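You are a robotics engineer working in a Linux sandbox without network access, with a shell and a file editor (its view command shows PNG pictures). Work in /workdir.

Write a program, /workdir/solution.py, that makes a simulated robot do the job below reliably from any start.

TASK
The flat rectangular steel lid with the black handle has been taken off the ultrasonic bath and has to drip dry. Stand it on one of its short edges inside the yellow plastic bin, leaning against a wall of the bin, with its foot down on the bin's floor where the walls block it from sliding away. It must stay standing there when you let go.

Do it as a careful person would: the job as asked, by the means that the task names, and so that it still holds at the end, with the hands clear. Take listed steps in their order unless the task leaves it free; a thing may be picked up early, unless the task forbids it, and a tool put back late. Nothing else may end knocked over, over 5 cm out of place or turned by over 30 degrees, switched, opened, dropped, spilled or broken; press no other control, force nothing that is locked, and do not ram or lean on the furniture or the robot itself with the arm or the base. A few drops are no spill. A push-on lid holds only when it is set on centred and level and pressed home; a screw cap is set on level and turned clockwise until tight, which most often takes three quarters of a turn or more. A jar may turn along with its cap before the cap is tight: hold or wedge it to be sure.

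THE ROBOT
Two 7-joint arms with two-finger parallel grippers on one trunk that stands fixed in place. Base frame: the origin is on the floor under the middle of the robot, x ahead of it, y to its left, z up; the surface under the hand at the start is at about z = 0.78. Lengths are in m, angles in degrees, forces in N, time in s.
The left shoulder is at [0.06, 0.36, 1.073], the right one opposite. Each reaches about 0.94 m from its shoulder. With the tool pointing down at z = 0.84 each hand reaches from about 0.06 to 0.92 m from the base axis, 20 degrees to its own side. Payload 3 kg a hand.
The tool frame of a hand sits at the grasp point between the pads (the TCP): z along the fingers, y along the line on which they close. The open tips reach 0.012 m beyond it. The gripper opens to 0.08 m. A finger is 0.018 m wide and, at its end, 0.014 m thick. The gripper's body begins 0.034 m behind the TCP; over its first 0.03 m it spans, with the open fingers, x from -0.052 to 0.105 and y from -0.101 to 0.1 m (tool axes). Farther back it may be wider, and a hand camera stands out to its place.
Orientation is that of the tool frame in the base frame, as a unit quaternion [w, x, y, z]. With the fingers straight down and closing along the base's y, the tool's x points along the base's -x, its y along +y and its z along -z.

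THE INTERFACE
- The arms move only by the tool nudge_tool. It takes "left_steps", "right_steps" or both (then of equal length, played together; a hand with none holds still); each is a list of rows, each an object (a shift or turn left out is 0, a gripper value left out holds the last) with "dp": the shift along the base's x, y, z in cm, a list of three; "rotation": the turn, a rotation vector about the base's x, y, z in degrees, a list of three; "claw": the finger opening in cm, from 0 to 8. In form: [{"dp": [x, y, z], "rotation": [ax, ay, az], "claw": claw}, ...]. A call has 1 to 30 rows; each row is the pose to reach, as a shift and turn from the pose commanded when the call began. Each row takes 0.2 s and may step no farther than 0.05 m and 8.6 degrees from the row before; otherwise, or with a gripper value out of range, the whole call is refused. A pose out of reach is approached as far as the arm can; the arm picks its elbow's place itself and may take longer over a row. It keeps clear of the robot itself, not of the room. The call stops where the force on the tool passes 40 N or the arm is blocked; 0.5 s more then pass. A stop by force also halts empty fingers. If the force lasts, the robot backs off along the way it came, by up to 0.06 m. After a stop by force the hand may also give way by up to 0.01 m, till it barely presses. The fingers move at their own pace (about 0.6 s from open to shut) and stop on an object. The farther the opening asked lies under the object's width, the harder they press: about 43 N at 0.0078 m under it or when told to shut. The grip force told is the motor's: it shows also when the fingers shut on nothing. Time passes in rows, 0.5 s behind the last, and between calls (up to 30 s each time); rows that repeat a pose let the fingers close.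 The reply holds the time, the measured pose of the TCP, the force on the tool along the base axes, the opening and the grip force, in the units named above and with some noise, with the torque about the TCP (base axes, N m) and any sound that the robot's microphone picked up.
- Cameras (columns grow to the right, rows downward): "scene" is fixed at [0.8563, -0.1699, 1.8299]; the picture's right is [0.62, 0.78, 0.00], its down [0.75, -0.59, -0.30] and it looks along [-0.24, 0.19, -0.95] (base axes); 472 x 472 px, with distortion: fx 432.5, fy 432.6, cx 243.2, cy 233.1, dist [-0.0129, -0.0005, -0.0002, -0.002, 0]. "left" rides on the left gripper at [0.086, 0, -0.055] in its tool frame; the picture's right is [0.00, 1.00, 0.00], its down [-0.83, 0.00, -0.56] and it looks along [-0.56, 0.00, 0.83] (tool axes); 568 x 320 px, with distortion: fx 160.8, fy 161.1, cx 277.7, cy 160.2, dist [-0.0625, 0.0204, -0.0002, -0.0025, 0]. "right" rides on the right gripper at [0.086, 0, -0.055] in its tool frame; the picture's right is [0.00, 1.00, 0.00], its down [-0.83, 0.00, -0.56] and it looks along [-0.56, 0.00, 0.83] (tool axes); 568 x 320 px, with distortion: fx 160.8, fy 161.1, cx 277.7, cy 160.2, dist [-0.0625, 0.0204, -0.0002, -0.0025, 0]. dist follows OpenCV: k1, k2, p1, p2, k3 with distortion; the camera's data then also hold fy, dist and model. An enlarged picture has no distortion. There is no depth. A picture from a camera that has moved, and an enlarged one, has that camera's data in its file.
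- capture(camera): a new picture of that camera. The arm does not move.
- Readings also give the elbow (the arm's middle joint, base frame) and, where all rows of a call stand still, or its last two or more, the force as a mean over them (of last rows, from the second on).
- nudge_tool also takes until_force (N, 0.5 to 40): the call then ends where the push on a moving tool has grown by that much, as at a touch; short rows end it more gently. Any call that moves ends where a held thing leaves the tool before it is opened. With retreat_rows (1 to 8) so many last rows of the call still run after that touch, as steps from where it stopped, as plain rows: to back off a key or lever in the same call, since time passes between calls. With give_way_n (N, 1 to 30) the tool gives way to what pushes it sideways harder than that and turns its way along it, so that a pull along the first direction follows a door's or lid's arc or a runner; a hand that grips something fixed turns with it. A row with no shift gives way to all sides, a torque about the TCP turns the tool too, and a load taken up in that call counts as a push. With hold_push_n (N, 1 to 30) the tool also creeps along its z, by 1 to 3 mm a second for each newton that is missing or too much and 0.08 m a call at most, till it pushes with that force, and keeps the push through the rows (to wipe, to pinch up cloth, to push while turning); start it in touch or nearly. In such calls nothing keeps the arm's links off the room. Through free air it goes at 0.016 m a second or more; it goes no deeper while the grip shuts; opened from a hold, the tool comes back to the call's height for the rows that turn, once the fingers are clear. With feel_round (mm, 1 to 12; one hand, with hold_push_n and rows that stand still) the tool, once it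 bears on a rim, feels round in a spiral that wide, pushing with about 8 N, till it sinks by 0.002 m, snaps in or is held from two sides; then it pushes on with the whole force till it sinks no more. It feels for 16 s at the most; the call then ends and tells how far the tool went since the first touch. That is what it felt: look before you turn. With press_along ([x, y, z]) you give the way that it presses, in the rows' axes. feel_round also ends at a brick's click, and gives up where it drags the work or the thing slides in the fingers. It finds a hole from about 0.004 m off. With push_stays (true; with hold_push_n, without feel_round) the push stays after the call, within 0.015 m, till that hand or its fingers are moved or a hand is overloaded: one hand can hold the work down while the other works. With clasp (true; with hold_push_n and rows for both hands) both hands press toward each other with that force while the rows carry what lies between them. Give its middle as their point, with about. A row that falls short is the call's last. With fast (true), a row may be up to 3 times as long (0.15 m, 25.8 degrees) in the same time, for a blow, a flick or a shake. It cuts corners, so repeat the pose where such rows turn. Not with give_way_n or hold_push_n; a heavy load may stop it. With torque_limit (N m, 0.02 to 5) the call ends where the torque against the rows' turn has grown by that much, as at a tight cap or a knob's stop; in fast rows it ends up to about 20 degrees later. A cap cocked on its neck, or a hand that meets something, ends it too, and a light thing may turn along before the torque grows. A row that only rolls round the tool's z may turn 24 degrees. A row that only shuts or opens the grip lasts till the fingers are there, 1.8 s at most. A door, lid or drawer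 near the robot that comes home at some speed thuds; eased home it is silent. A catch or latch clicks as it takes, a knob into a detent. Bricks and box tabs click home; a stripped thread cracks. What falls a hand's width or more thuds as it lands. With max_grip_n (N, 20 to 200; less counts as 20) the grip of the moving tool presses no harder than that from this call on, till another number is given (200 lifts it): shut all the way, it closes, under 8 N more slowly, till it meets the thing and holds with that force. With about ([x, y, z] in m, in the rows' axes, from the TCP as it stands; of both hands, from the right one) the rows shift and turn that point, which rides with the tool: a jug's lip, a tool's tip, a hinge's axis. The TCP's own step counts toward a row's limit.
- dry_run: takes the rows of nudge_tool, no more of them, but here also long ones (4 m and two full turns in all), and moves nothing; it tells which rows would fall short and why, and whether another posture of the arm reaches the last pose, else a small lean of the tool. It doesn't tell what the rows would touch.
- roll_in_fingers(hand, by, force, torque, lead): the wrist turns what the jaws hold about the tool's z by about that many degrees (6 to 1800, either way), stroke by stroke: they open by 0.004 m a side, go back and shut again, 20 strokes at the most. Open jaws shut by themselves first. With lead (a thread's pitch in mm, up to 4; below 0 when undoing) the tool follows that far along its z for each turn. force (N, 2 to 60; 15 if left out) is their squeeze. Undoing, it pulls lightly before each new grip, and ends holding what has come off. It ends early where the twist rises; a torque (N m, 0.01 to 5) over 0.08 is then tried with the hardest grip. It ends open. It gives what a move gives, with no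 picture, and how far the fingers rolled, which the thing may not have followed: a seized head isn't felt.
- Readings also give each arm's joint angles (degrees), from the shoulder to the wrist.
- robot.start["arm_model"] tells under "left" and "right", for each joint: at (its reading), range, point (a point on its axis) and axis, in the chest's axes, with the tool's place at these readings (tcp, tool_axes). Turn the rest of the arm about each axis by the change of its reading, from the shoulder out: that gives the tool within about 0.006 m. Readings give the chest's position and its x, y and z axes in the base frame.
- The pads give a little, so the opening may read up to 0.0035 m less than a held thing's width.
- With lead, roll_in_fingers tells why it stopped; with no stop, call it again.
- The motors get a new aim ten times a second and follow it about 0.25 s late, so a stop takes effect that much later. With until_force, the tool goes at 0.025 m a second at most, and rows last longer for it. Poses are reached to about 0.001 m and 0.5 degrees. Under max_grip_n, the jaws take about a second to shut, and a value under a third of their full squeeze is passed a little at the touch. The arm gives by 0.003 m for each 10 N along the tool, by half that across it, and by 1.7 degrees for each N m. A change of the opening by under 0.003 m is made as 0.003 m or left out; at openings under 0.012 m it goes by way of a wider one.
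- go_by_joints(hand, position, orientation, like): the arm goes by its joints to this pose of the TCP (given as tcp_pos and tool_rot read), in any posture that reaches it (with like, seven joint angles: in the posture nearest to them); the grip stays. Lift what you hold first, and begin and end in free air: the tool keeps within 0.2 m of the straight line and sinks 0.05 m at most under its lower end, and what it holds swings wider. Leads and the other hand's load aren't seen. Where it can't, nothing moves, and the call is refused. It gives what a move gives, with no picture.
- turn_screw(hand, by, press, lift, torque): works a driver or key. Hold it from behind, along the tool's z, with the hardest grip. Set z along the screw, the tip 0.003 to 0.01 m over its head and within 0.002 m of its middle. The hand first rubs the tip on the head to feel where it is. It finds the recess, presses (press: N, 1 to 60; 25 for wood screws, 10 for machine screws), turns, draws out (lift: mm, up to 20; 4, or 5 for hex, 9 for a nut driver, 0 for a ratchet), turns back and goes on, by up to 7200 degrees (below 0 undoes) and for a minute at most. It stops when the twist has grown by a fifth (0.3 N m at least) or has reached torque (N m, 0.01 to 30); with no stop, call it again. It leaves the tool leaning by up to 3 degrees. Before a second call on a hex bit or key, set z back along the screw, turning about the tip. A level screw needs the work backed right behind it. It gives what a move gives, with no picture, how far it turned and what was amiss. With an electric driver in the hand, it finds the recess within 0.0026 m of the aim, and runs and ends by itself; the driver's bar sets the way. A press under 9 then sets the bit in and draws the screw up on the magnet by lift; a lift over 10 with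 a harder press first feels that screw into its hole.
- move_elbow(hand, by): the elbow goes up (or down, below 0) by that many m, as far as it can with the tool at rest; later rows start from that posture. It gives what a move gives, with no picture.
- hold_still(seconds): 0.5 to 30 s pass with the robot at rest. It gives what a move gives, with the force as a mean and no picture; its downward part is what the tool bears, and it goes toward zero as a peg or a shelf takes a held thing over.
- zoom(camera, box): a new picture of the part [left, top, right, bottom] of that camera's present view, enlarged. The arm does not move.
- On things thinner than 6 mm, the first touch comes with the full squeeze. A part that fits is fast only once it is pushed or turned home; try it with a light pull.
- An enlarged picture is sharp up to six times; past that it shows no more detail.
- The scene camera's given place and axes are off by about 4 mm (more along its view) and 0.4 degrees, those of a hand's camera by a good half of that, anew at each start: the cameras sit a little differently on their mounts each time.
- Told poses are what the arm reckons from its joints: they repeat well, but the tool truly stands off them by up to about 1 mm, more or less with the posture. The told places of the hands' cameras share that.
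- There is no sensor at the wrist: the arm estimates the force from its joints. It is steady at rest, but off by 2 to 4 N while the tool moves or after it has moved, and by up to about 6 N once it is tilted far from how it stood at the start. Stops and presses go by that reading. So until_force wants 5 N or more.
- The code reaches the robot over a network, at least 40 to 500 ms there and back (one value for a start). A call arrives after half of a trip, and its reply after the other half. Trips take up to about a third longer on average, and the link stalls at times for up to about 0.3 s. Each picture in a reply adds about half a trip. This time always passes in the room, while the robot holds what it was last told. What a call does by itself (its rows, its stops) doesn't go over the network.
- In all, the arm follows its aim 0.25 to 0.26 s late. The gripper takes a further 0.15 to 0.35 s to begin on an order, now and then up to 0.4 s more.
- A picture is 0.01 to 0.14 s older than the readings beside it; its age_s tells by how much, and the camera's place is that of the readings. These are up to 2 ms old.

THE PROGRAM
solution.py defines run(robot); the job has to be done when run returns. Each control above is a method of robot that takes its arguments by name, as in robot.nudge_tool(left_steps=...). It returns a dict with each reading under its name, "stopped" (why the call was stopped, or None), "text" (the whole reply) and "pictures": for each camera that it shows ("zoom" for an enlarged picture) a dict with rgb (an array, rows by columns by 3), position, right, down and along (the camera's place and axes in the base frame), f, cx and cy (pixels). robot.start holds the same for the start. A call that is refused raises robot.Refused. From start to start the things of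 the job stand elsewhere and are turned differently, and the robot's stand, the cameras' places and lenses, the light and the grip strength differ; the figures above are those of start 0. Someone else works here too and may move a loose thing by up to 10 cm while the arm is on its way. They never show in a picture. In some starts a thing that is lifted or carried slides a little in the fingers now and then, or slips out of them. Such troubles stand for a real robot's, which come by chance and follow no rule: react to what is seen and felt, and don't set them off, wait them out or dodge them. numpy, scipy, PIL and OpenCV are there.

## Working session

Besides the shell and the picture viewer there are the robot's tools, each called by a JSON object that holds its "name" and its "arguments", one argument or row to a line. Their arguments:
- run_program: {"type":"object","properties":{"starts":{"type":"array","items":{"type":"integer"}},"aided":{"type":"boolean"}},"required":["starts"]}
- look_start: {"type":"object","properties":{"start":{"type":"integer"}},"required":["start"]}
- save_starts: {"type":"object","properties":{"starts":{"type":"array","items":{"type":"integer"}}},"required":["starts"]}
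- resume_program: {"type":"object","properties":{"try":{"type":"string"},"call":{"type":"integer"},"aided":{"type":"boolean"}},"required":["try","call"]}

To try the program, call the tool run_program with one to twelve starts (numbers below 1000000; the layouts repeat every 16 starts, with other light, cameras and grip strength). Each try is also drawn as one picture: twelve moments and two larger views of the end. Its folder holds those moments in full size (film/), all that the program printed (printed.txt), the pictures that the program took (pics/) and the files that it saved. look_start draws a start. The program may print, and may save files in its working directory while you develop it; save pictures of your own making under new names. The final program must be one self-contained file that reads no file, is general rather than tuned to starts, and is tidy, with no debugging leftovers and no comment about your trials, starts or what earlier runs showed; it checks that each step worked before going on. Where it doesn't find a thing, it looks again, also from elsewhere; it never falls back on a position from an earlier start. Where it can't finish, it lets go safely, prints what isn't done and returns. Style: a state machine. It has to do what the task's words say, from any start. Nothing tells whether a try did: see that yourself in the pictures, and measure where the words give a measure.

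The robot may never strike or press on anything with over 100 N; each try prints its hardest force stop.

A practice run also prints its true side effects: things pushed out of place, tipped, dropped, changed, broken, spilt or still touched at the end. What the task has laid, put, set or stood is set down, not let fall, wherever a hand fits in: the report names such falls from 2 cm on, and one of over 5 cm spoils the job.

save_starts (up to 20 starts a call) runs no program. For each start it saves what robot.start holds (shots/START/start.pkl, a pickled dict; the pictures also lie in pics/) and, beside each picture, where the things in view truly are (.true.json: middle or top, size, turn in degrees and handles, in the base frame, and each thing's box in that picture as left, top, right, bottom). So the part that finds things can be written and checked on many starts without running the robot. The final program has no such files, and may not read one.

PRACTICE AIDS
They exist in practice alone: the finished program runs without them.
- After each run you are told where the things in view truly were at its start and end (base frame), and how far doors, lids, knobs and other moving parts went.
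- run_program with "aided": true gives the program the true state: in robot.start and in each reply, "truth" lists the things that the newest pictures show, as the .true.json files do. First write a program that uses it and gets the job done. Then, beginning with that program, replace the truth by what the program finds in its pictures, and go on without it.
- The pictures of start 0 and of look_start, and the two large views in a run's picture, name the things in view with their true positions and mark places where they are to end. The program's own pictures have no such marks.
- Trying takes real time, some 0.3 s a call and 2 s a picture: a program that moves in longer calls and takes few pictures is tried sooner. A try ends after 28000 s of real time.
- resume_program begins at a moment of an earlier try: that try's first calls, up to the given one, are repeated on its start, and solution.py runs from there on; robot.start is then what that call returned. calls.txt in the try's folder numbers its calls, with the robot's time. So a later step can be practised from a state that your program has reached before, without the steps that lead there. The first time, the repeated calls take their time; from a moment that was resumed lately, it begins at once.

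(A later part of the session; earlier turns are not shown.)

```bash
cd /workdir; ls runs/003_start4/pics | grep png; cat runs/003_start4/calls.txt | cut -c1-150; grep -v -E "^(left|right|chest|clock)" runs/003_start4/printed.txt | cut -c1-400; python3 -c "
from PIL import Image; import glob
fs=sorted(glob.glob('runs/003_start4/pics/*zoom*.png'))
ims=[Image.open(f) for f in fs]
W=Image.new('RGB',(1136,472+640))
W.paste(ims[0],(0,0));W.paste(ims[1],(568,0))
for i,m in enumerate(ims[2:]): W.paste(m,(568*(i%2),472+320*(i//2)))
W.save('pics/z.png')"
```

```text
000_left.png
000_right.png
000_scene.png
001_scene.png
002_zoom.png
003_scene.png
004_zoom.png
006_left.png
007_zoom.png
009_left.png
010_zoom.png
015_right.png
016_zoom.png
018_right.png
019_zoom.png
1 0.1 s capture
2 0.6 s zoom
3 0.9 s capture
4 1.2 s zoom
5 3.6 s nudge_tool
6 3.8 s capture
7 4.1 s zoom
8 5.5 s nudge_tool
9 5.7 s capture
10 6.0 s zoom
11 8.0 s nudge_tool
12 11.1 s nudge_tool
13 11.3 s capture
14 11.6 s zoom
15 14.0 s nudge_tool
16 14.3 s capture
17 14.6 s zoom
dict_keys(['bath lid', 'parts bin'])
{'position': array([0.9671, 0.1317, 1.8233]), 'right': array([-0.33 ,  0.944,  0.   ]), 'down': array([ 0.8658,  0.3027, -0.3984]), 'along': array([-0.3761, -0.1315, -0.9172]), 'f': 1610.8, 'cx': 516.0, 'cy': -59.6, 'age_s': 0.043, 'rgb': (472, 472, 3)} dict_keys(['stopped', 'text', '3.14 times; it has an f, cx and cy of its own', 'truth', 'pictures']) 3.14 times; it has an f, cx and cy of its own
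{'position': array([0.9671, 0.1317, 1.8233]), 'right': array([-0.33 ,  0.944,  0.   ]), 'down': array([ 0.8658,  0.3027, -0.3984]), 'along': array([-0.3761, -0.1315, -0.9172]), 'f': 1600.3, 'cx': -71.2, 'cy': -164.8, 'age_s': 0.046, 'rgb': (472, 472, 3)} dict_keys(['stopped', 'text', '3.12 times; it has an f, cx and cy of its own', 'truth', 'pictures']) 3.12 times; it has an f, cx and cy of its ow
{'position': array([0.6065, 0.2601, 1.0037]), 'right': array([1.1e-03, 1.0e+00, 1.0e-04]), 'down': array([ 0.8279, -0.0009,  0.5609]), 'along': array([ 5.609e-01, -5.000e-04, -8.279e-01]), 'f': 420.3, 'cx': 285.3, 'cy': 168.1, 'age_s': 0.013, 'rgb': (319, 568, 3)} dict_keys(['stopped', 'text', '2.61 times; it has an f, cx and cy of its own', 'truth', 'pictures']) 2.61 times; it has an f, cx and cy
{'position': array([0.555 , 0.2599, 0.9138]), 'right': array([ 0.0011,  1.    , -0.0052]), 'down': array([0.8223, 0.002 , 0.5692]), 'along': array([ 0.5692, -0.0049, -0.8223]), 'f': 493.3, 'cx': 285.1, 'cy': -54.7, 'age_s': 0.032, 'rgb': (319, 568, 3)} dict_keys(['stopped', 'text', '3.07 times; it has an f, cx and cy of its own', 'truth', 'pictures']) 3.07 times; it has an f, cx and cy of its own
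{'position': array([ 0.6714, -0.1053,  1.0852]), 'right': array([ 4.e-04,  1.e+00, -8.e-04]), 'down': array([8.270e-01, 2.000e-04, 5.623e-01]), 'along': array([ 5.623e-01, -8.000e-04, -8.270e-01]), 'f': 246.3, 'cx': 282.1, 'cy': 182.5, 'age_s': 0.026, 'rgb': (319, 568, 3)} dict_keys(['stopped', 'text', '1.53 times; it has an f, cx and cy of its own', 'truth', 'pictures']) 1.53 times; it has an f, 
{'position': array([ 0.5225, -0.104 ,  1.0531]), 'right': array([ 2.e-04,  1.e+00, -6.e-04]), 'down': array([8.271e-01, 2.000e-04, 5.621e-01]), 'along': array([ 5.621e-01, -7.000e-04, -8.271e-01]), 'f': 272.7, 'cx': 283.8, 'cy': 59.2, 'age_s': 0.029, 'rgb': (319, 568, 3)} dict_keys(['stopped', 'text', '1.70 times; it has an f, cx and cy of its own', 'truth', 'pictures']) 1.70 times; it has an f, c
```

View /workdir/pics/z.png

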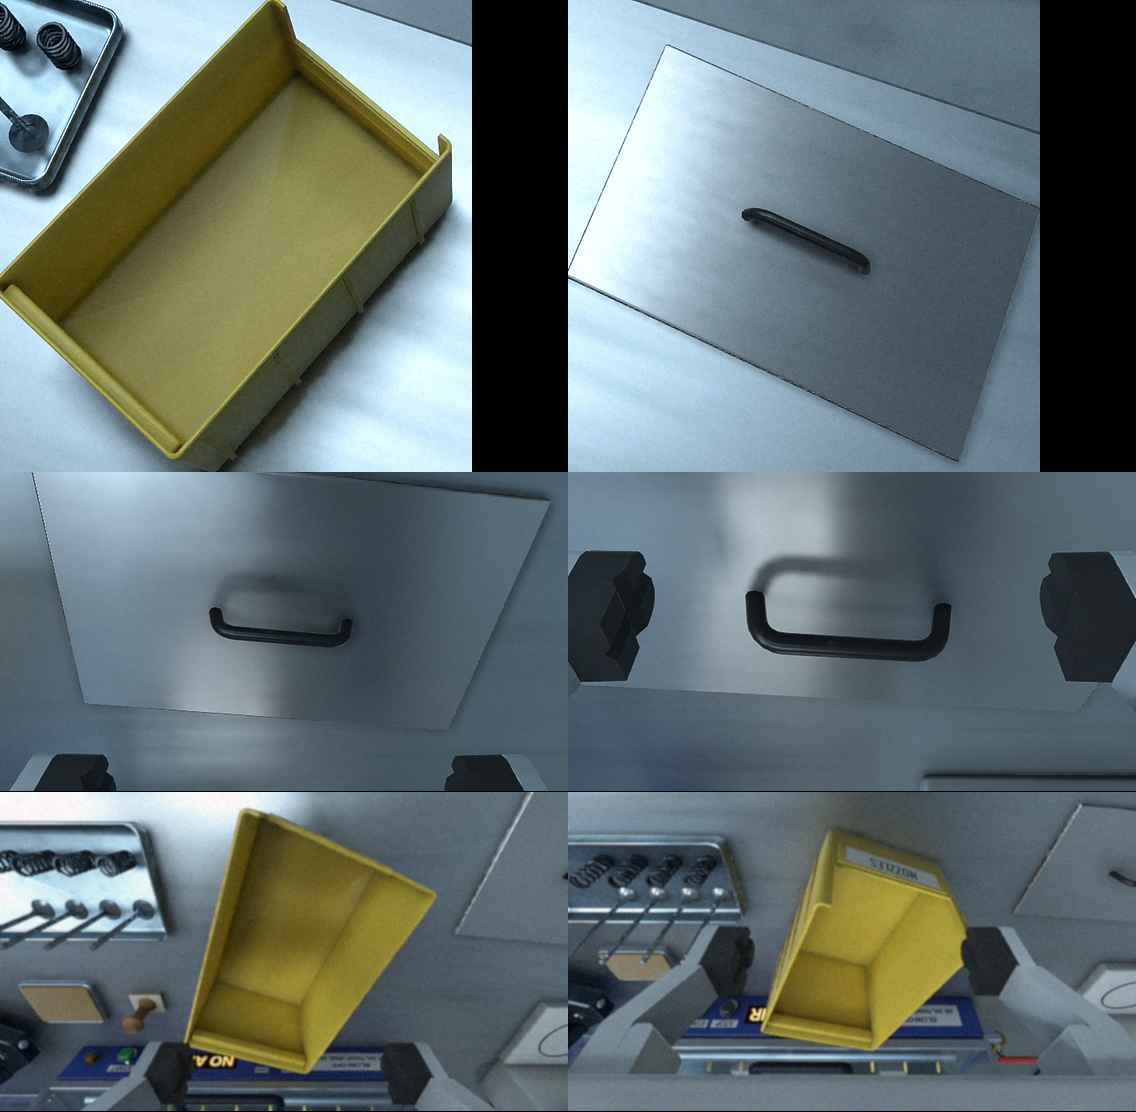

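View /workdir/runs/003_start4/film.png

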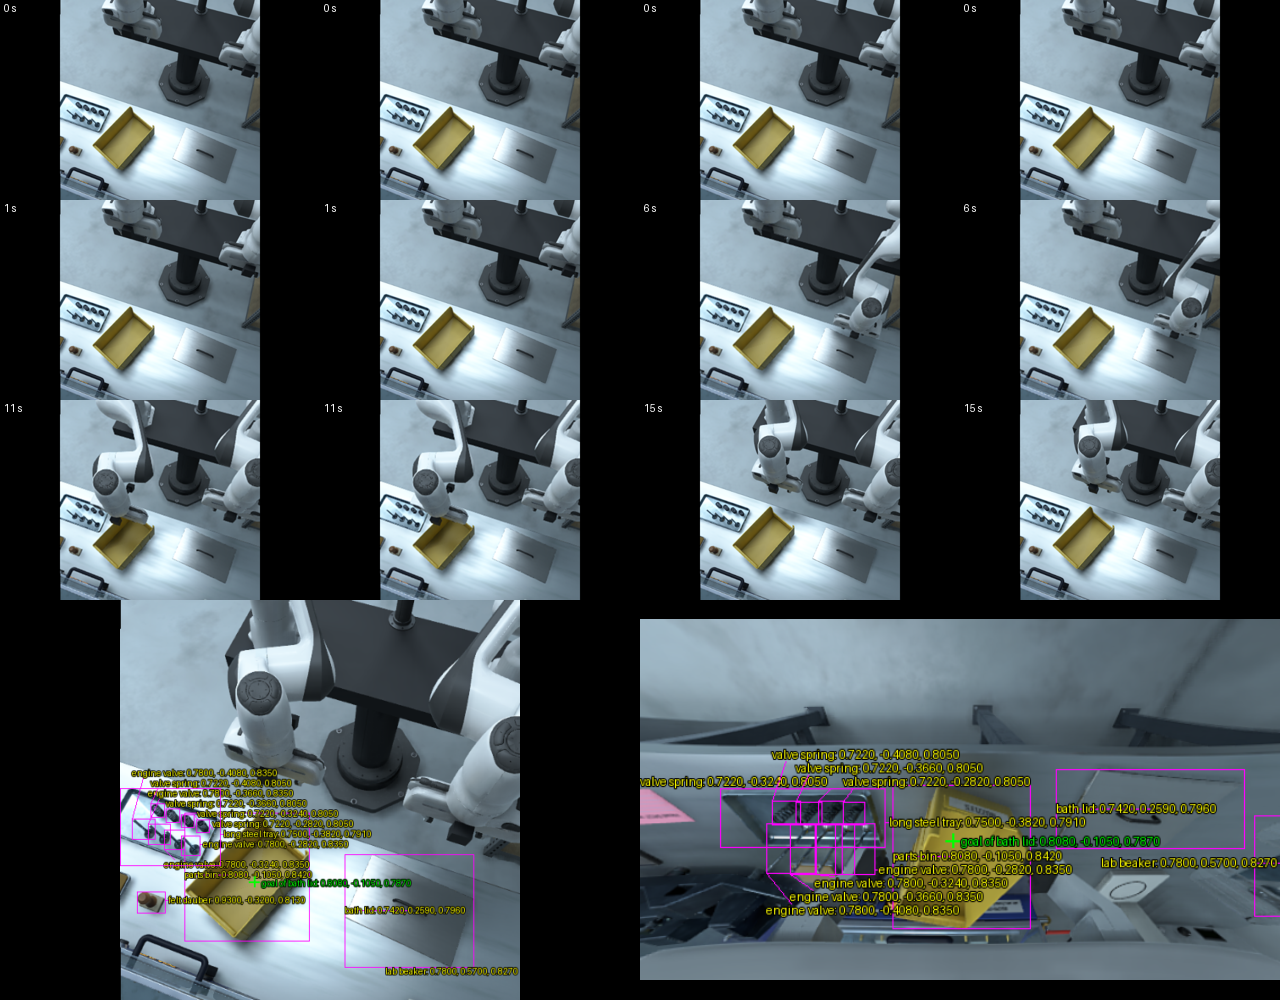

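```bash
cd /workdir; mkdir -p dev; cat > dev/lib.py <<'EOF'
import json, numpy as np, cv2
from PIL import Image
def load(path):
    c=json.load(open(path+'.json')); c['rgb']=np.array(Image.open(path+'.png').convert('RGB'))
    for k in ('position','right','down','along'): c[k]=np.array(c[k],float)
    return c
def proj(c,P):
    d=np.asarray(P,float)-c['position']; z=d@c['along']; x=d@c['right']/z; y=d@c['down']/z
    if 'dist' in c:
        k1,k2,p1,p2,k3=c['dist']; r2=x*x+y*y; g=1+k1*r2+k2*r2**2+k3*r2**3
        x,y=x*g+2*p1*x*y+p2*(r2+2*x*x), y*g+p1*(r2+2*y*y)+2*p2*x*y
    return np.stack([c['cx']+c['f']*x,c['cy']+c.get('fy',c['f'])*y],-1)
def back(c,u,v,z):
    r=c['along']+c['right']*(u-c['cx'])/c['f']+c['down']*(v-c['cy'])/c['f']
    return c['position']+r*(z-c['position'][2])/r[2]
EOF
python3 - <<'EOF'
import sys; sys.path.insert(0,'dev')
from lib import *
def loc(P,c,yaw):
    a=np.radians(yaw); d=P[:2]-np.array(c); return np.round([d@[np.cos(a),np.sin(a)],d@[-np.sin(a),np.cos(a)]],4)
c=load('runs/003_start4/pics/002_zoom')
im=cv2.resize(c['rgb'],None,fx=2,fy=2,interpolation=cv2.INTER_CUBIC)
Image.fromarray(im).save('pics/z.png')
for n,(u,v,z) in dict(backR=(178,459,.905),backL=(-3,287,.905),frontR=(452,146,.905),frontL=(275,-3,.905),floorFL=(295,77,.787),).items():
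    print(n,loc(back(c,u,v,z),(0.808,-0.105),-111))
c=load('runs/003_start4/pics/016_zoom')
for n,(u,v,z) in dict(a=(245,16,.905),b=(436,100,.905),c=(307,282,.905),d=(186,250,.905),fl1=(302,212,.787),fl2=(219,194,.787),fl3=(372,84,.787)).items():
    print(n,loc(back(c,u,v,z),(0.808,-0.105),-111))
c=load('runs/003_start4/pics/010_zoom')
for n,(u,v,z) in dict(footL=(187,122,.782),footR=(374,135,.782),barT=(280,164,.807),barB=(280,187,.807)).items():
    print(n,loc(back(c,u,v,z),(0.742,0.259),-96))
c=load('runs/003_start4/pics/004_zoom')
for n,(u,v,z) in dict(a=(98,44,.782),b=(472,208,.782),c=(390,460,.782),d=(0,275,.782)).items():
    print(n,loc(back(c,u,v,z),(0.742,0.259),-96))
EOF
```

```text
backR [-0.0788  0.1137]
backL [0.0661 0.1139]
frontR [-0.0767 -0.1156]
frontL [ 0.068  -0.1165]
floorFL [ 0.062  -0.1063]
a [ 0.0702 -0.1189]
b [-0.0723 -0.1198]
c [-0.0754  0.1132]
d [0.0713 0.1074]
fl1 [-0.0731  0.1037]
fl2 [0.0584 0.1158]
fl3 [-0.0706 -0.1031]
footL [0.0425 0.0018]
footR [-0.0397  0.002 ]
barT [ 0.003  -0.0118]
barB [0.0015 0.0042]
a [ 0.1282 -0.0822]
b [-0.1321 -0.0845]
c [-0.1332  0.0824]
d [0.1256 0.0837]
```

View /workdir/pics/z.png

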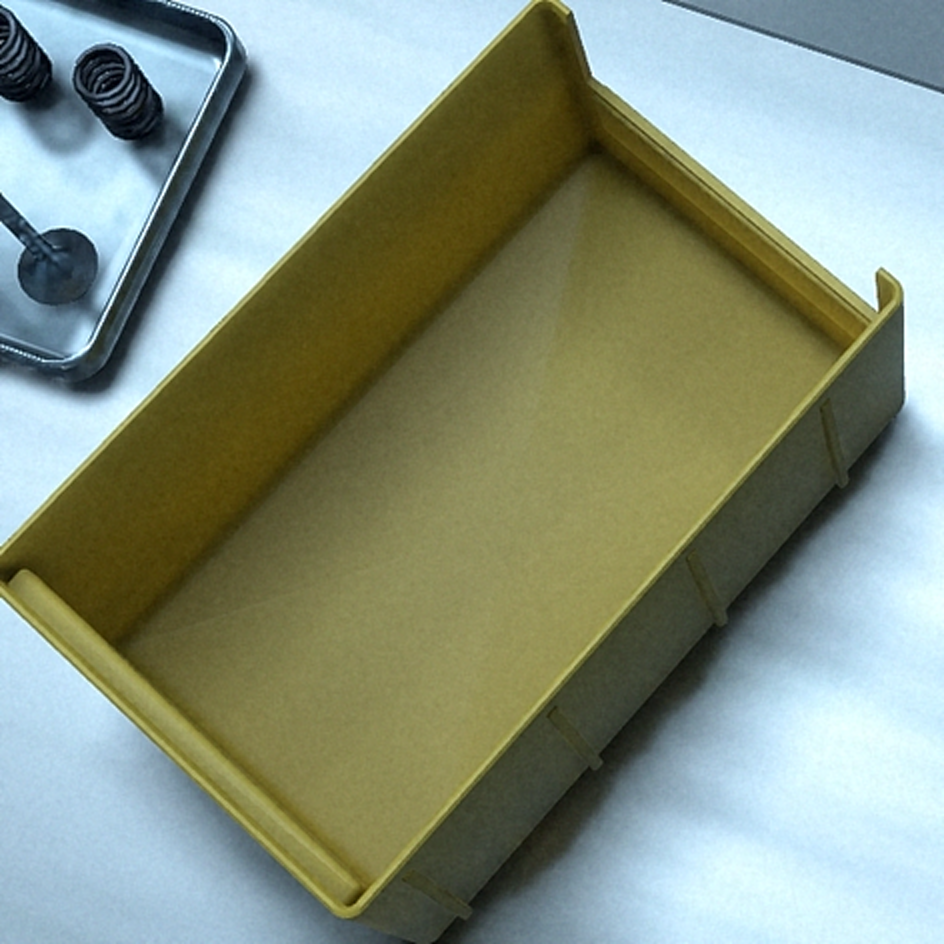

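```bash
cd /workdir; cat > dev/exp_base.py <<'EOF'
import numpy as np, pickle
from scipy.spatial.transform import Rotation as Rot
def q2R(q): return Rot.from_quat([q[1],q[2],q[3],q[0]]).as_matrix()
def R2q(R):
    q=Rot.from_matrix(R).as_quat(); return [float(q[3]),float(q[0]),float(q[1]),float(q[2])]
def rot(ax,deg): return Rot.from_rotvec(np.array(ax,float)/np.linalg.norm(ax)*np.radians(deg)).as_matrix()
def frame(z,y):
    z=np.array(z,float);z/=np.linalg.norm(z);y=np.array(y,float);y-=z*(y@z);y/=np.linalg.norm(y)
    return np.column_stack([np.cross(y,z),y,z])
class X:
    def __init__(s,robot):
        s.r=robot; s.s=robot.start; s.T={}; s.upd(robot.start)
    def upd(s,r):
        t=r.get('truth')
        if t:
            for o in (t['things'] if isinstance(t,dict) else t): s.T[o['name']]=o
    def pose(s,h): return np.array(s.s[h+'_tcp_pos']),q2R(s.s[h+'_tool_rot'])
    def rows(s,h,p,R,step=0.04,ang=7):
        p0,R0=s.pose(h)
        d=np.array(p)-p0; rv=Rot.from_matrix(R@R0.T).as_rotvec(degrees=True)
        n=min(30,int(max(np.linalg.norm(d)/step,np.linalg.norm(rv)/ang))+1)
        return [{'dp':list(d*100*(i+1)/n),'rotation':list(rv*(i+1)/n)} for i in range(n)]
    def show(s,h,tag=''):
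        r=s.s; print(tag,r['clock'],r['stopped'],*[(k,r[h+'_'+k]) for k in ('tcp_pos','force','ft_torque','width','grasp_force','joint angles')])
        for l in r['text'].split('\n'):
            if not l.startswith(('left','right','clock','chest')): print('   >',l)
    def move(s,h,p,R,claw=None,step=0.04,ang=7,**kw):
        rows=s.rows(h,p,R,step,ang)
        if claw is not None:
            for r in rows: r['claw']=claw
        s.s=s.r.nudge_tool(**{h+'_steps':rows},**kw); s.show(h,'move')
    def grip(s,h,claw,**kw):
        s.s=s.r.nudge_tool(**{h+'_steps':[{'claw':claw}]*3},**kw); s.show(h,'grip')
    def still(s,h,t=1):
        s.s=s.r.hold_still(seconds=t); s.show(h,'still')
    def look(s,cam='scene'):
        r=s.r.capture(camera=cam); s.upd(r)
        for n in ('bath lid','parts bin'): print('   ',n,{k:s.T[n][k] for k in ('centre','yaw','tilt','foot_top_z')})
        return r['pictures'][cam]
EOF
cat dev/exp_base.py > solution.py; cat >> solution.py <<'EOF'
def run(robot):
    x=X(robot); L=x.T['bath lid']; c=np.array(L['centre']); a=np.radians(L['yaw'])
    ex=np.array([np.cos(a),np.sin(a),0]); ey=np.array([-np.sin(a),np.cos(a),0]); ez=np.array([0,0,1.])
    h='left'
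    R=frame(-ez,ey); g=np.array([c[0],c[1],0.803])
    x.move(h,g+0.08*ez,R,claw=4); x.move(h,g,R,step=0.02); x.still(h); x.grip(h,0); x.still(h); x.look('left')
    x.move(h,g+0.05*ez,R,step=0.01); x.still(h); x.look()
    x.move(h,g+0.15*ez,R,step=0.02); x.still(h); x.look()
    x.move(h,g+0.15*ez,rot(ey,-45)@R); x.still(h); x.look()
    x.move(h,g+0.15*ez,rot(ex,45)@R); x.still(h); x.look()
    x.move(h,g+0.05*ez,R); x.still(h); x.look()
    x.move(h,g+0.001*ez,R,step=0.01); x.grip(h,4); x.move(h,g+0.15*ez,R); x.look()
    L=x.T['bath lid']; c=np.array(L['centre'])
    P=np.array([c[0],c[1],0.781])-ex*(0.131-0.02)
    for sgn in (1,-1):
        R=frame(ex,ez*sgn)
        print(robot.dry_run(left_steps=x.rows(h,P-0.08*ex+0.1*ez,R))['text'])
    R=frame(ex,ez)
    x.s=robot.go_by_joints(hand=h,position=list(P-0.08*ex+0.12*ez),orientation=R2q(R)); x.show(h,'joints')
    x.move(h,P-0.08*ex,R); x.look('left'); x.move(h,P,R,step=0.015); x.look('left'); x.still(h); x.grip(h,0); x.still(h);x.look()
    x.move(h,P+0.03*ez,R,step=0.005); x.still(h); x.look()
    x.move(h,P+0.08*ez,R,step=0.01); x.still(h,3); x.look(); x.look('left')
    x.move(h,P+0.18*ez,rot(ey,41)@R,step=0.01); x.still(h,3); x.look()
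    x.move(h,P+0.22*ez,rot(ex,30)@rot(ey,41)@R,step=0.01); x.still(h,3); x.look()
EOF
```

```text
(no output)
```

{"name": "run_program", "arguments": {
  "starts": [9],
  "aided": true
}}

```text
start 9: the program ran to its end; ended at 67 s after 49 calls; force stops 1, the hardest at 40 N; side effects: none; picture: runs/004_start9/film.png
truly, at the start (base frame, m): bath lid middle [0.677, 0.088, 0.796], turned -4.0 degrees; parts bin middle [0.755, -0.162, 0.842], turned 170.0 degrees
truly, at the end (base frame, m): bath lid middle [0.682, 0.089, 0.796], turned -4.0 degrees; parts bin middle [0.755, -0.162, 0.842], turned 170.0 degrees
truly, parts that move: air pressure selector turns from -45 (shut) to 45 (open) degrees: 45 at the start, 45 to 45 on the way, 45 at the end; air valve lever turns from 0 (shut) to 90 (open) degrees: 0 at the start, 0 to 0 on the way, 0 at the end; tester probe slides from 0 (shut) to 110 (open) mm: 0 at the start, 0 to 0 on the way, 0 at the end
   parts bin {'centre': [0.755, -0.162, 0.842], 'yaw': 170.0, 'tilt': 0, 'foot_top_z': [0.78, 0.905]}
move 51.0 None ('tcp_pos', [0.5743, 0.0957, 0.8676]) ('force', [-1.8, -0.5, -2.9]) ('ft_torque', [-0.06, -0.46, 0.02]) ('width', 0.0217) ('grasp_force', 0.9) ('joint angles', [50.7, 30.1, -11.8, 137.9, -142.7, 77.8, 87.0])
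   > stops so far: 1, the hardest at 40 N
still 54.6 None ('tcp_pos', [0.5742, 0.0955, 0.8674]) ('force', [-2.1, -0.6, -2.8]) ('ft_torque', [-0.06, -0.46, 0.04]) ('width', 0.0217) ('grasp_force', 0.6) ('joint angles', [50.7, 30.2, -11.7, 137.8, -142.7, 77.8, 87.0])
   > stops so far: 1, the hardest at 40 N
    bath lid {'centre': [0.695, 0.087, 0.837], 'yaw': -4.0, 'tilt': 19, 'foot_top_z': [0.78, 0.893]}
    parts bin {'centre': [0.755, -0.162, 0.842], 'yaw': 170.0, 'tilt': 0, 'foot_top_z': [0.78, 0.905]}
    bath lid {'centre': [0.695, 0.087, 0.837], 'yaw': -4.0, 'tilt': 19, 'foot_top_z': [0.78, 0.893]}
    parts bin {'centre': [0.755, -0.162, 0.842], 'yaw': 170.0, 'tilt': 0, 'foot_top_z': [0.78, 0.905]}
move 57.5 None ('tcp_pos', [0.5667, 0.0958, 0.9614]) ('force', [-0.9, 0.5, -2.2]) ('ft_torque', [0.17, -0.57, -0.08]) ('width', 0.0217) ('grasp_force', 0.0) ('joint angles', [43.0, 7.5, -17.7, 132.2, -112.8, 15.9, 39.4])
   > stops so far: 1, the hardest at 40 N
still 61.1 None ('tcp_pos', [0.5666, 0.0958, 0.9615]) ('force', [-1.0, -0.1, -1.6]) ('ft_torque', [0.22, -0.54, -0.02]) ('width', 0.0217) ('grasp_force', 0.1) ('joint angles', [43.0, 7.5, -17.7, 132.2, -113.2, 16.0, 39.9])
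   > stops so far: 1, the hardest at 40 N
    bath lid {'centre': [0.682, 0.089, 0.796], 'yaw': -4.0, 'tilt': 0, 'foot_top_z': [0.78, 0.811]}
    parts bin {'centre': [0.755, -0.162, 0.842], 'yaw': 170.0, 'tilt': 0, 'foot_top_z': [0.78, 0.905]}
move 63.1 None ('tcp_pos', [0.5662, 0.0951, 1.0017]) ('force', [-2.0, 0.4, -2.5]) ('ft_torque', [0.11, -0.65, -0.13]) ('width', 0.0217) ('grasp_force', 0.1) ('joint angles', [48.6, 3.6, -13.8, 133.3, -85.8, 41.5, -3.8])
   > stops so far: 1, the hardest at 40 N
still 66.7 None ('tcp_pos', [0.5658, 0.0952, 1.0012]) ('force', [-2.0, 0.6, -2.8]) ('ft_torque', [0.12, -0.68, -0.14]) ('width', 0.0217) ('grasp_force', 0.0) ('joint angles', [48.6, 3.6, -13.8, 133.4, -85.9, 41.5, -3.6])
   > stops so far: 1, the hardest at 40 N
    bath lid {'centre': [0.682, 0.089, 0.796], 'yaw': -4.0, 'tilt': 0, 'foot_top_z': [0.78, 0.811]}
    parts bin {'centre': [0.755, -0.162, 0.842], 'yaw': 170.0, 'tilt': 0, 'foot_top_z': [0.78, 0.905]}
```

```bash
cd /workdir; grep -v "parts bin" runs/004_start9/printed.txt | grep -v "stops so far" | sed "s/'//g; s/joint angles/q/; s/grasp_force/gf/; s/ft_torque/tq/" | cut -c1-260 | head -48
```

```text
move 2.4 None (tcp_pos, [0.6767, 0.0881, 0.8839]) (force, [-1.3, -0.7, 0.8]) (tq, [0.26, -0.02, 0.0]) (width, 0.04) (gf, 0.1) (q, [14.3, 34.9, 10.8, 97.8, -8.3, 48.1, 24.6])
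move 4.0 None (tcp_pos, [0.6769, 0.0884, 0.8026]) (force, [-2.3, 1.0, 1.3]) (tq, [0.0, -0.27, 0.05]) (width, 0.04) (gf, 0.0) (q, [15.5, 43.2, 9.2, 96.8, -9.7, 40.8, 25.9])
still 5.6 None (tcp_pos, [0.6769, 0.0885, 0.8026]) (force, [-2.4, 1.1, 1.0]) (tq, [-0.01, -0.29, 0.04]) (width, 0.04) (gf, 0.1) (q, [15.5, 43.2, 9.2, 96.9, -9.7, 40.7, 25.9])
grip 7.4 None (tcp_pos, [0.6769, 0.0885, 0.8025]) (force, [-2.5, 1.0, 0.9]) (tq, [-0.04, -0.45, 0.05]) (width, 0.0072) (gf, 31.4) (q, [15.5, 43.2, 9.2, 96.9, -9.7, 40.7, 25.8])
still 9.0 None (tcp_pos, [0.6769, 0.0885, 0.8025]) (force, [-3.8, 1.9, 3.4]) (tq, [0.0, -0.15, -0.02]) (width, 0.0072) (gf, 30.8) (q, [15.5, 43.2, 9.2, 96.9, -9.7, 40.6, 25.9])
    bath lid {centre: [0.677, 0.088, 0.796], yaw: -4.0, tilt: 0, foot_top_z: [0.78, 0.811]}
move 11.0 None (tcp_pos, [0.6771, 0.0873, 0.8525]) (force, [-2.9, 0.1, -2.0]) (tq, [0.15, -0.32, 0.01]) (width, 0.0072) (gf, 30.7) (q, [15.0, 38.1, 10.1, 97.2, -8.7, 45.9, 24.9])
still 12.6 None (tcp_pos, [0.6773, 0.0873, 0.8525]) (force, [-2.9, 0.1, -2.0]) (tq, [0.15, -0.32, 0.01]) (width, 0.0072) (gf, 30.5) (q, [15.0, 38.1, 10.1, 97.2, -8.7, 45.9, 24.9])
    bath lid {centre: [0.677, 0.086, 0.845], yaw: -4.0, tilt: 0, foot_top_z: [0.829, 0.862]}
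move 14.6 None (tcp_pos, [0.6771, 0.0886, 0.9529]) (force, [-2.6, 0.2, -2.5]) (tq, [0.0, -0.27, -0.04]) (width, 0.0072) (gf, 30.9) (q, [14.2, 29.0, 11.1, 96.2, -6.6, 55.4, 24.0])
still 16.2 None (tcp_pos, [0.6771, 0.0886, 0.9531]) (force, [-2.7, 0.2, -2.5]) (tq, [0.01, -0.29, -0.04]) (width, 0.0072) (gf, 31.1) (q, [14.2, 29.0, 11.1, 96.2, -6.6, 55.3, 24.0])
    bath lid {centre: [0.677, 0.088, 0.946], yaw: -4.0, tilt: 0, foot_top_z: [0.93, 0.962]}
move 18.4 None (tcp_pos, [0.6767, 0.0875, 0.9529]) (force, [-1.2, 0.1, -4.9]) (tq, [0.13, -0.59, -0.05]) (width, 0.0072) (gf, 30.9) (q, [56.1, 28.0, -40.9, 115.9, -72.2, -3.1, 95.1])
still 20.0 None (tcp_pos, [0.677, 0.0876, 0.9533]) (force, [0.5, -0.4, -4.6]) (tq, [0.09, -0.43, -0.06]) (width, 0.0072) (gf, 30.9) (q, [56.0, 27.9, -40.8, 115.9, -72.1, -3.0, 95.0])
    bath lid {centre: [0.682, 0.086, 0.949], yaw: -4.0, tilt: 45, foot_top_z: [0.845, 1.052]}
move 22.6 None (tcp_pos, [0.6769, 0.0878, 0.9528]) (force, [0.6, 0.2, -0.2]) (tq, [-0.19, -0.16, 0.09]) (width, 0.0072) (gf, 30.9) (q, [43.5, 44.6, -13.2, 74.1, -29.6, 86.4, 36.2])
still 24.2 None (tcp_pos, [0.6771, 0.088, 0.9524]) (force, [0.5, 0.3, -0.1]) (tq, [-0.17, -0.2, 0.07]) (width, 0.0072) (gf, 30.8) (q, [43.6, 44.6, -13.2, 74.2, -29.7, 86.2, 36.3])
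    bath lid {centre: [0.678, 0.092, 0.947], yaw: -5.0, tilt: 45, foot_top_z: [0.876, 1.018]}
move 26.4 None (tcp_pos, [0.6769, 0.0872, 0.8537]) (force, [-1.9, 0.4, -1.7]) (tq, [-0.01, -0.13, 0.04]) (width, 0.0072) (gf, 31.0) (q, [22.3, 37.5, 1.8, 97.4, -1.7, 45.7, 20.8])
still 28.0 None (tcp_pos, [0.6772, 0.0877, 0.8535]) (force, [-2.2, 0.1, -2.0]) (tq, [0.05, -0.2, 0.05]) (width, 0.0072) (gf, 30.8) (q, [22.3, 37.5, 1.7, 97.3, -1.7, 45.7, 20.8])
    bath lid {centre: [0.677, 0.087, 0.846], yaw: -4.0, tilt: 0, foot_top_z: [0.829, 0.863]}
move 29.7 None (tcp_pos, [0.6765, 0.0885, 0.8042]) (force, [-2.7, -0.3, -1.2]) (tq, [0.11, -0.32, 0.16]) (width, 0.0072) (gf, 31.0) (q, [22.0, 42.5, 1.9, 97.2, -1.5, 40.3, 20.5])
grip 31.6 None (tcp_pos, [0.6764, 0.0886, 0.8041]) (force, [-2.5, -0.6, 0.1]) (tq, [0.16, -0.33, 0.1]) (width, 0.0403) (gf, 0.1) (q, [22.0, 42.5, 1.9, 97.2, -1.5, 40.4, 20.5])
move 33.0 None (tcp_pos, [0.6765, 0.088, 0.9522]) (force, [-1.0, 0.2, 0.5]) (tq, [-0.03, -0.19, 0.11]) (width, 0.0403) (gf, 0.0) (q, [22.1, 28.4, 2.1, 96.6, -1.5, 54.7, 21.2])
    bath lid {centre: [0.677, 0.088, 0.796], yaw: -4.0, tilt: 0, foot_top_z: [0.78, 0.811]}
every row is in reach
left hand would fall short: row 13, 14, 15, 16, 17, 18 (row 13: joint 2, 5 at its end (1 is at the shoulder); short by 0.006 m and 4.0 degrees; another posture of the arm reaches the last pose)
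joints 37.2 None (tcp_pos, [0.4862, 0.1016, 0.9008]) (force, [-0.8, -0.1, -2.6]) (tq, [0.17, -0.51, 0.06]) (width, 0.0403) (gf, 0.0) (q, [54.6, 17.2, -7.5, 152.5, -136.0, 80.9, 84.6])
move 38.5 None (tcp_pos, [0.4864, 0.1011, 0.781]) (force, [-0.7, -0.8, -3.6]) (tq, [0.12, -0.53, 0.18]) (width, 0.0403) (gf, 0.0) (q, [55.3, 41.7, -5.5, 141.5, -132.8, 89.7, 94.5])
    bath lid {centre: [0.677, 0.088, 0.796], yaw: -4.0, tilt: 0, foot_top_z: [0.78, 0.811]}
move 40.6 None (tcp_pos, [0.558, 0.0959, 0.7805]) (force, [-20.9, 3.2, 3.9]) (tq, [0.02, -0.22, 0.24]) (width, 0.0391) (gf, 0.1) (q, [50.8, 43.4, -9.2, 132.6, -139.5, 81.5, 91.8])
    bath lid {centre: [0.677, 0.088, 0.796], yaw: -4.0, tilt: 0, foot_top_z: [0.78, 0.811]}
still 42.4 None (tcp_pos, [0.5581, 0.0959, 0.7805]) (force, [-21.3, 3.2, 4.1]) (tq, [0.03, -0.23, 0.24]) (width, 0.0391) (gf, 0.0) (q, [50.8, 43.3, -9.1, 132.6, -139.5, 81.2, 91.7])
grip 43.4 stopped in row 1 (left hand): the force on the tool passed its limit at 40 N (the readings are from after the stop); the commanded pose is now the measured one (tcp_pos, [0.5563, 0.0955, 0.7788]) (force, [-2.3, -0.7, -3.0]) (tq, [0.03, -0.42, 0.11]) 
   > stopped in row 1 (left hand): the force on the tool passed its limit at 40 N (the readings are from after the stop); the commanded pose is now the measured one
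still 45.0 None (tcp_pos, [0.5579, 0.0959, 0.7758]) (force, [-0.4, -0.3, -2.2]) (tq, [-0.06, -0.44, 0.02]) (width, 0.0217) (gf, 0.1) (q, [50.6, 43.7, -9.1, 132.4, -139.8, 80.9, 91.6])
    bath lid {centre: [0.677, 0.088, 0.796], yaw: -4.0, tilt: 0, foot_top_z: [0.78, 0.811]}
move 47.4 None (tcp_pos, [0.558, 0.0961, 0.8036]) (force, [-15.7, 1.5, -17.6]) (tq, [0.08, -0.01, 0.05]) (width, 0.0241) (gf, 7.5) (q, [50.7, 38.9, -9.7, 135.1, -140.6, 79.6, 91.0])
still 49.0 None (tcp_pos, [0.5581, 0.0961, 0.8038]) (force, [-16.0, 1.6, -17.4]) (tq, [0.1, -0.01, 0.05]) (width, 0.0241) (gf, 7.5) (q, [50.7, 38.9, -9.7, 135.1, -140.7, 79.5, 91.0])
    bath lid {centre: [0.679, 0.088, 0.802], yaw: -4.0, tilt: 3, foot_top_z: [0.78, 0.824]}
move 51.0 None (tcp_pos, [0.5743, 0.0957, 0.8676]) (force, [-1.8, -0.5, -2.9]) (tq, [-0.06, -0.46, 0.02]) (width, 0.0217) (gf, 0.9) (q, [50.7, 30.1, -11.8, 137.9, -142.7, 77.8, 87.0])
still 54.6 None (tcp_pos, [0.5742, 0.0955, 0.8674]) (force, [-2.1, -0.6, -2.8]) (tq, [-0.06, -0.46, 0.04]) (width, 0.0217) (gf, 0.6) (q, [50.7, 30.2, -11.7, 137.8, -142.7, 77.8, 87.0])
    bath lid {centre: [0.695, 0.087, 0.837], yaw: -4.0, tilt: 19, foot_top_z: [0.78, 0.893]}
    bath lid {centre: [0.695, 0.087, 0.837], yaw: -4.0, tilt: 19, foot_top_z: [0.78, 0.893]}
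move 57.5 None (tcp_pos, [0.5667, 0.0958, 0.9614]) (force, [-0.9, 0.5, -2.2]) (tq, [0.17, -0.57, -0.08]) (width, 0.0217) (gf, 0.0) (q, [43.0, 7.5, -17.7, 132.2, -112.8, 15.9, 39.4])
still 61.1 None (tcp_pos, [0.5666, 0.0958, 0.9615]) (force, [-1.0, -0.1, -1.6]) (tq, [0.22, -0.54, -0.02]) (width, 0.0217) (gf, 0.1) (q, [43.0, 7.5, -17.7, 132.2, -113.2, 16.0, 39.9])
    bath lid {centre: [0.682, 0.089, 0.796], yaw: -4.0, tilt: 0, foot_top_z: [0.78, 0.811]}
move 63.1 None (tcp_pos, [0.5662, 0.0951, 1.0017]) (force, [-2.0, 0.4, -2.5]) (tq, [0.11, -0.65, -0.13]) (width, 0.0217) (gf, 0.1) (q, [48.6, 3.6, -13.8, 133.3, -85.8, 41.5, -3.8])
```

View /workdir/runs/004_start9/film.png

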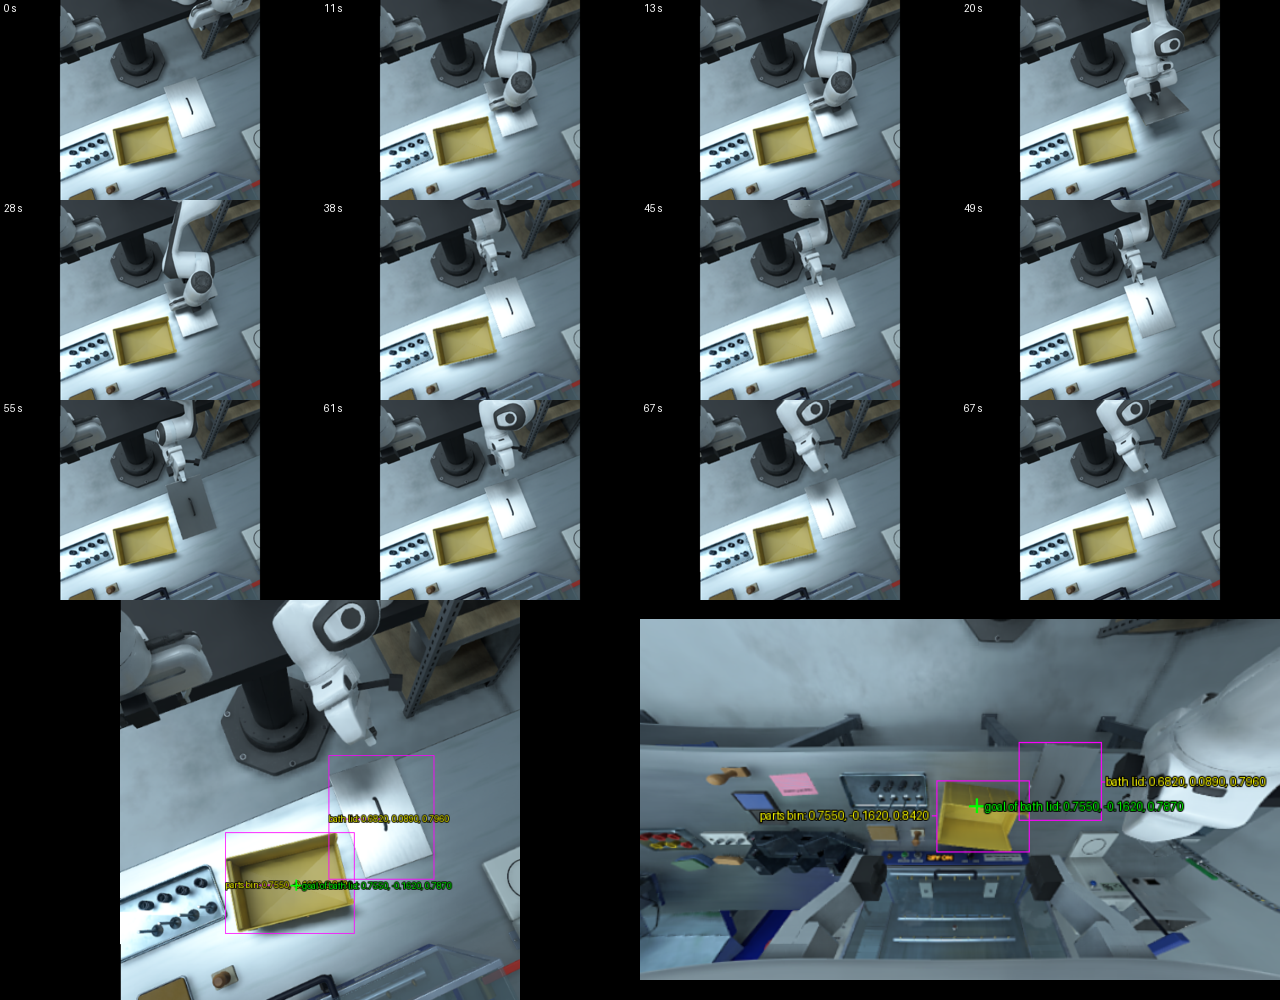

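```bash
cd /workdir; sed -i "s/r=s.s; print(tag,r\['clock'\],r\['stopped'\],\*\[(k,r\[h+'_'+k\]) for k in ('tcp_pos','force','ft_torque','width','grasp_force','joint angles')\])/r=s.s; print(tag,r['clock'],r['stopped'],*[r[h+'_'+k] for k in ('tcp_pos','force','ft_torque','width','grasp_force','joint angles')])/; s/for n in ('bath lid','parts bin'): print('   ',n,{k:s.T\[n\]\[k\] for k in ('centre','yaw','tilt','foot_top_z')})/print('   ',*[[s.T[n][k] for k in ('centre','yaw','tilt','foot_top_z')] for n in ('bath lid','parts bin')])/; s/'clock','chest'/'clock','chest','stop'/" dev/exp_base.py
cat dev/exp_base.py > solution.py; cat >> solution.py <<'EOF'
def run(robot):
    x=X(robot); L=x.T['bath lid']; c=np.array(L['centre']); a=np.radians(L['yaw'])
    ex=np.array([np.cos(a),np.sin(a),0]); ey=np.array([-np.sin(a),np.cos(a),0]); ez=np.array([0,0,1.])
    h='left'
    R=frame(-ez,ey); g=np.array([c[0],c[1],0.803])
    x.move(h,g+0.08*ez,R,claw=4); x.move(h,g,R,step=0.02); x.grip(h,0)
    x.move(h,g+0.02*ez-0.04*ex,R,step=0.01)
    x.move(h,g+0.001*ez-0.04*ex,R,step=0.01); x.grip(h,4); x.move(h,g+0.15*ez,R); x.look()
    L=x.T['bath lid']; c=np.array(L['centre'])
    P=np.array([c[0],c[1],0.781])-ex*(0.131-0.02)
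    R=frame(ex,ez)
    x.s=robot.go_by_joints(hand=h,position=list(P-0.08*ex+0.12*ez),orientation=R2q(R)); x.show(h,'joints')
    x.move(h,P-0.08*ex,R); x.look('left'); x.move(h,P,R,step=0.015); x.look('left'); x.still(h); x.grip(h,0); x.still(h);x.look()
    x.move(h,P+0.03*ez,R,step=0.005); x.still(h); x.look()
    x.move(h,P+0.08*ez+0.05*ex,R,step=0.01); x.still(h,3); x.look(); x.look('left')
    x.move(h,P+0.22*ez+0.05*ex,rot(ey,41)@R,step=0.01); x.still(h,3); x.look(); x.look('left')
    x.move(h,P+0.3*ez+0.05*ex,rot(ey,90)@R,step=0.01); x.still(h,3); x.look(); x.look('left')
    x.move(h,P+0.3*ez+0.05*ex,rot(ex,-30)@rot(ey,90)@R,step=0.01); x.still(h,3); x.look(); x.look('left')
    x.move(h,P+0.3*ez+0.05*ex,rot(ex,-60)@rot(ey,90)@R,step=0.01); x.still(h,3); x.look(); x.look('left')
EOF
```

```text
(no output)
```

{"name": "run_program", "arguments": {
  "starts": [9],
  "aided": true
}}

```text
start 9: the program ran to its end; ended at 59 s after 40 calls; force stops 0; side effects: sonic lid is still touched; picture: runs/005_start9/film.png
truly, at the start (base frame, m): bath lid middle [0.677, 0.088, 0.796], turned -4.0 degrees; parts bin middle [0.755, -0.162, 0.842], turned 170.0 degrees
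truly, at the end (base frame, m): bath lid middle [0.583, -0.002, 1.025], turned -94.0 degrees; parts bin middle [0.755, -0.162, 0.842], turned 170.0 degrees
truly, parts that move: air pressure selector turns from -45 (shut) to 45 (open) degrees: 45 at the start, 45 to 45 on the way, 45 at the end; air valve lever turns from 0 (shut) to 90 (open) degrees: 0 at the start, 0 to 0 on the way, 0 at the end; tester probe slides from 0 (shut) to 110 (open) mm: 0 at the start, 0 to 0 on the way, 0 at the end
638, 0.09, 0.821], -5.0, 1, [0.804, 0.838]] [[0.755, -0.162, 0.842], 170.0, 0, [0.78, 0.905]]
move 29.9 None [0.5775, 0.0944, 0.8614] [-3.4, -0.3, -5.0] [0.08, -0.35, 0.07] 0.0058 30.7 [49.8, 30.8, -11.2, 136.8, -142.8, 76.5, 87.1]
still 33.5 None [0.5772, 0.0941, 0.8612] [-3.5, -0.1, -5.1] [0.08, -0.36, 0.06] 0.0058 31.3 [49.9, 30.9, -11.2, 136.8, -142.8, 76.5, 87.1]
    [[0.687, 0.087, 0.873], -4.0, 0, [0.857, 0.89]] [[0.755, -0.162, 0.842], 170.0, 0, [0.78, 0.905]]
    [[0.687, 0.087, 0.873], -4.0, 0, [0.857, 0.89]] [[0.755, -0.162, 0.842], 170.0, 0, [0.78, 0.905]]
move 37.2 None [0.5772, 0.0944, 1.0009] [-1.5, -1.1, -3.5] [0.22, -0.26, 0.0] 0.0058 30.8 [41.7, 3.9, -17.8, 132.0, -101.2, 14.2, 25.7]
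still 40.8 None [0.5772, 0.0944, 1.0008] [-1.9, -0.7, -3.7] [0.18, -0.27, -0.04] 0.0058 31.3 [41.7, 3.9, -17.8, 132.0, -101.1, 14.3, 25.6]
    [[0.668, 0.088, 0.937], -5.0, 41, [0.839, 1.036]] [[0.755, -0.162, 0.842], 170.0, 0, [0.78, 0.905]]
    [[0.668, 0.088, 0.937], -5.0, 41, [0.839, 1.036]] [[0.755, -0.162, 0.842], 170.0, 0, [0.78, 0.905]]
move 43.6 None [0.5769, 0.0942, 1.0814] [-1.5, -0.3, -1.6] [0.09, -0.13, 0.04] 0.0058 31.1 [40.8, 5.3, -14.1, 110.5, 1.5, 64.2, -67.9]
still 47.3 None [0.5769, 0.0944, 1.081] [-2.7, 0.3, -0.1] [0.08, -0.19, 0.04] 0.0058 30.9 [40.8, 5.6, -14.1, 110.1, 1.6, 64.7, -67.9]
    [[0.589, 0.094, 0.97], -131.0, 90, [0.839, 1.102]] [[0.755, -0.162, 0.842], 170.0, 0, [0.78, 0.905]]
    [[0.589, 0.094, 0.97], -131.0, 90, [0.839, 1.102]] [[0.755, -0.162, 0.842], 170.0, 0, [0.78, 0.905]]
move 49.2 None [0.5771, 0.094, 1.0811] [-2.9, -1.0, -2.3] [0.46, -0.13, 0.29] 0.0058 30.5 [35.2, 1.8, -15.1, 118.6, 35.7, 56.2, -93.5]
still 52.8 None [0.5773, 0.0941, 1.0812] [-3.2, -0.1, -2.3] [0.36, -0.14, 0.29] 0.0058 31.4 [35.2, 1.8, -15.1, 118.6, 35.6, 56.2, -93.4]
    [[0.586, 0.039, 0.984], -94.0, 90, [0.829, 1.14]] [[0.755, -0.162, 0.842], 170.0, 0, [0.78, 0.905]]
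    [[0.586, 0.039, 0.984], -94.0, 90, [0.829, 1.14]] [[0.755, -0.162, 0.842], 170.0, 0, [0.78, 0.905]]
move 54.8 None [0.5769, 0.0946, 1.0813] [-1.7, 0.4, -1.9] [0.48, 0.18, 0.22] 0.0058 31.0 [29.5, 4.2, -17.2, 122.2, 70.5, 67.4, -119.9]
still 58.4 None [0.5769, 0.0944, 1.0809] [-1.7, 0.5, -1.9] [0.47, 0.18, 0.22] 0.0058 30.6 [29.6, 4.3, -17.2, 122.2, 70.4, 67.3, -119.8]
    [[0.583, -0.002, 1.025], -94.0, 90, [0.887, 1.162]] [[0.755, -0.162, 0.842], 170.0, 0, [0.78, 0.905]]
    [[0.583, -0.002, 1.025], -94.0, 90, [0.887, 1.162]] [[0.755, -0.162, 0.842], 170.0, 0, [0.78, 0.905]]
```

```bash
cd /workdir; ls runs/005_start9/pics | grep png | tr '\n' ' '; python3 -c "
from PIL import Image; import glob
fs=sorted(glob.glob('runs/005_start9/pics/*left.png'))[1:]
ims=[Image.open(f) for f in fs]
W=Image.new('RGB',(1136,640))
for i,m in enumerate([ims[k] for k in (0,2,3,4)]): W.paste(m,(568*(i%2),320*(i//2)))
W.save('pics/z.png')"
```

```text
000_left.png 000_right.png 000_scene.png 010_scene.png 014_left.png 016_left.png 021_scene.png 024_scene.png 028_scene.png 029_left.png 033_scene.png 034_left.png 038_scene.png 039_left.png 043_scene.png 044_left.png 048_scene.png 049_left.png 
```

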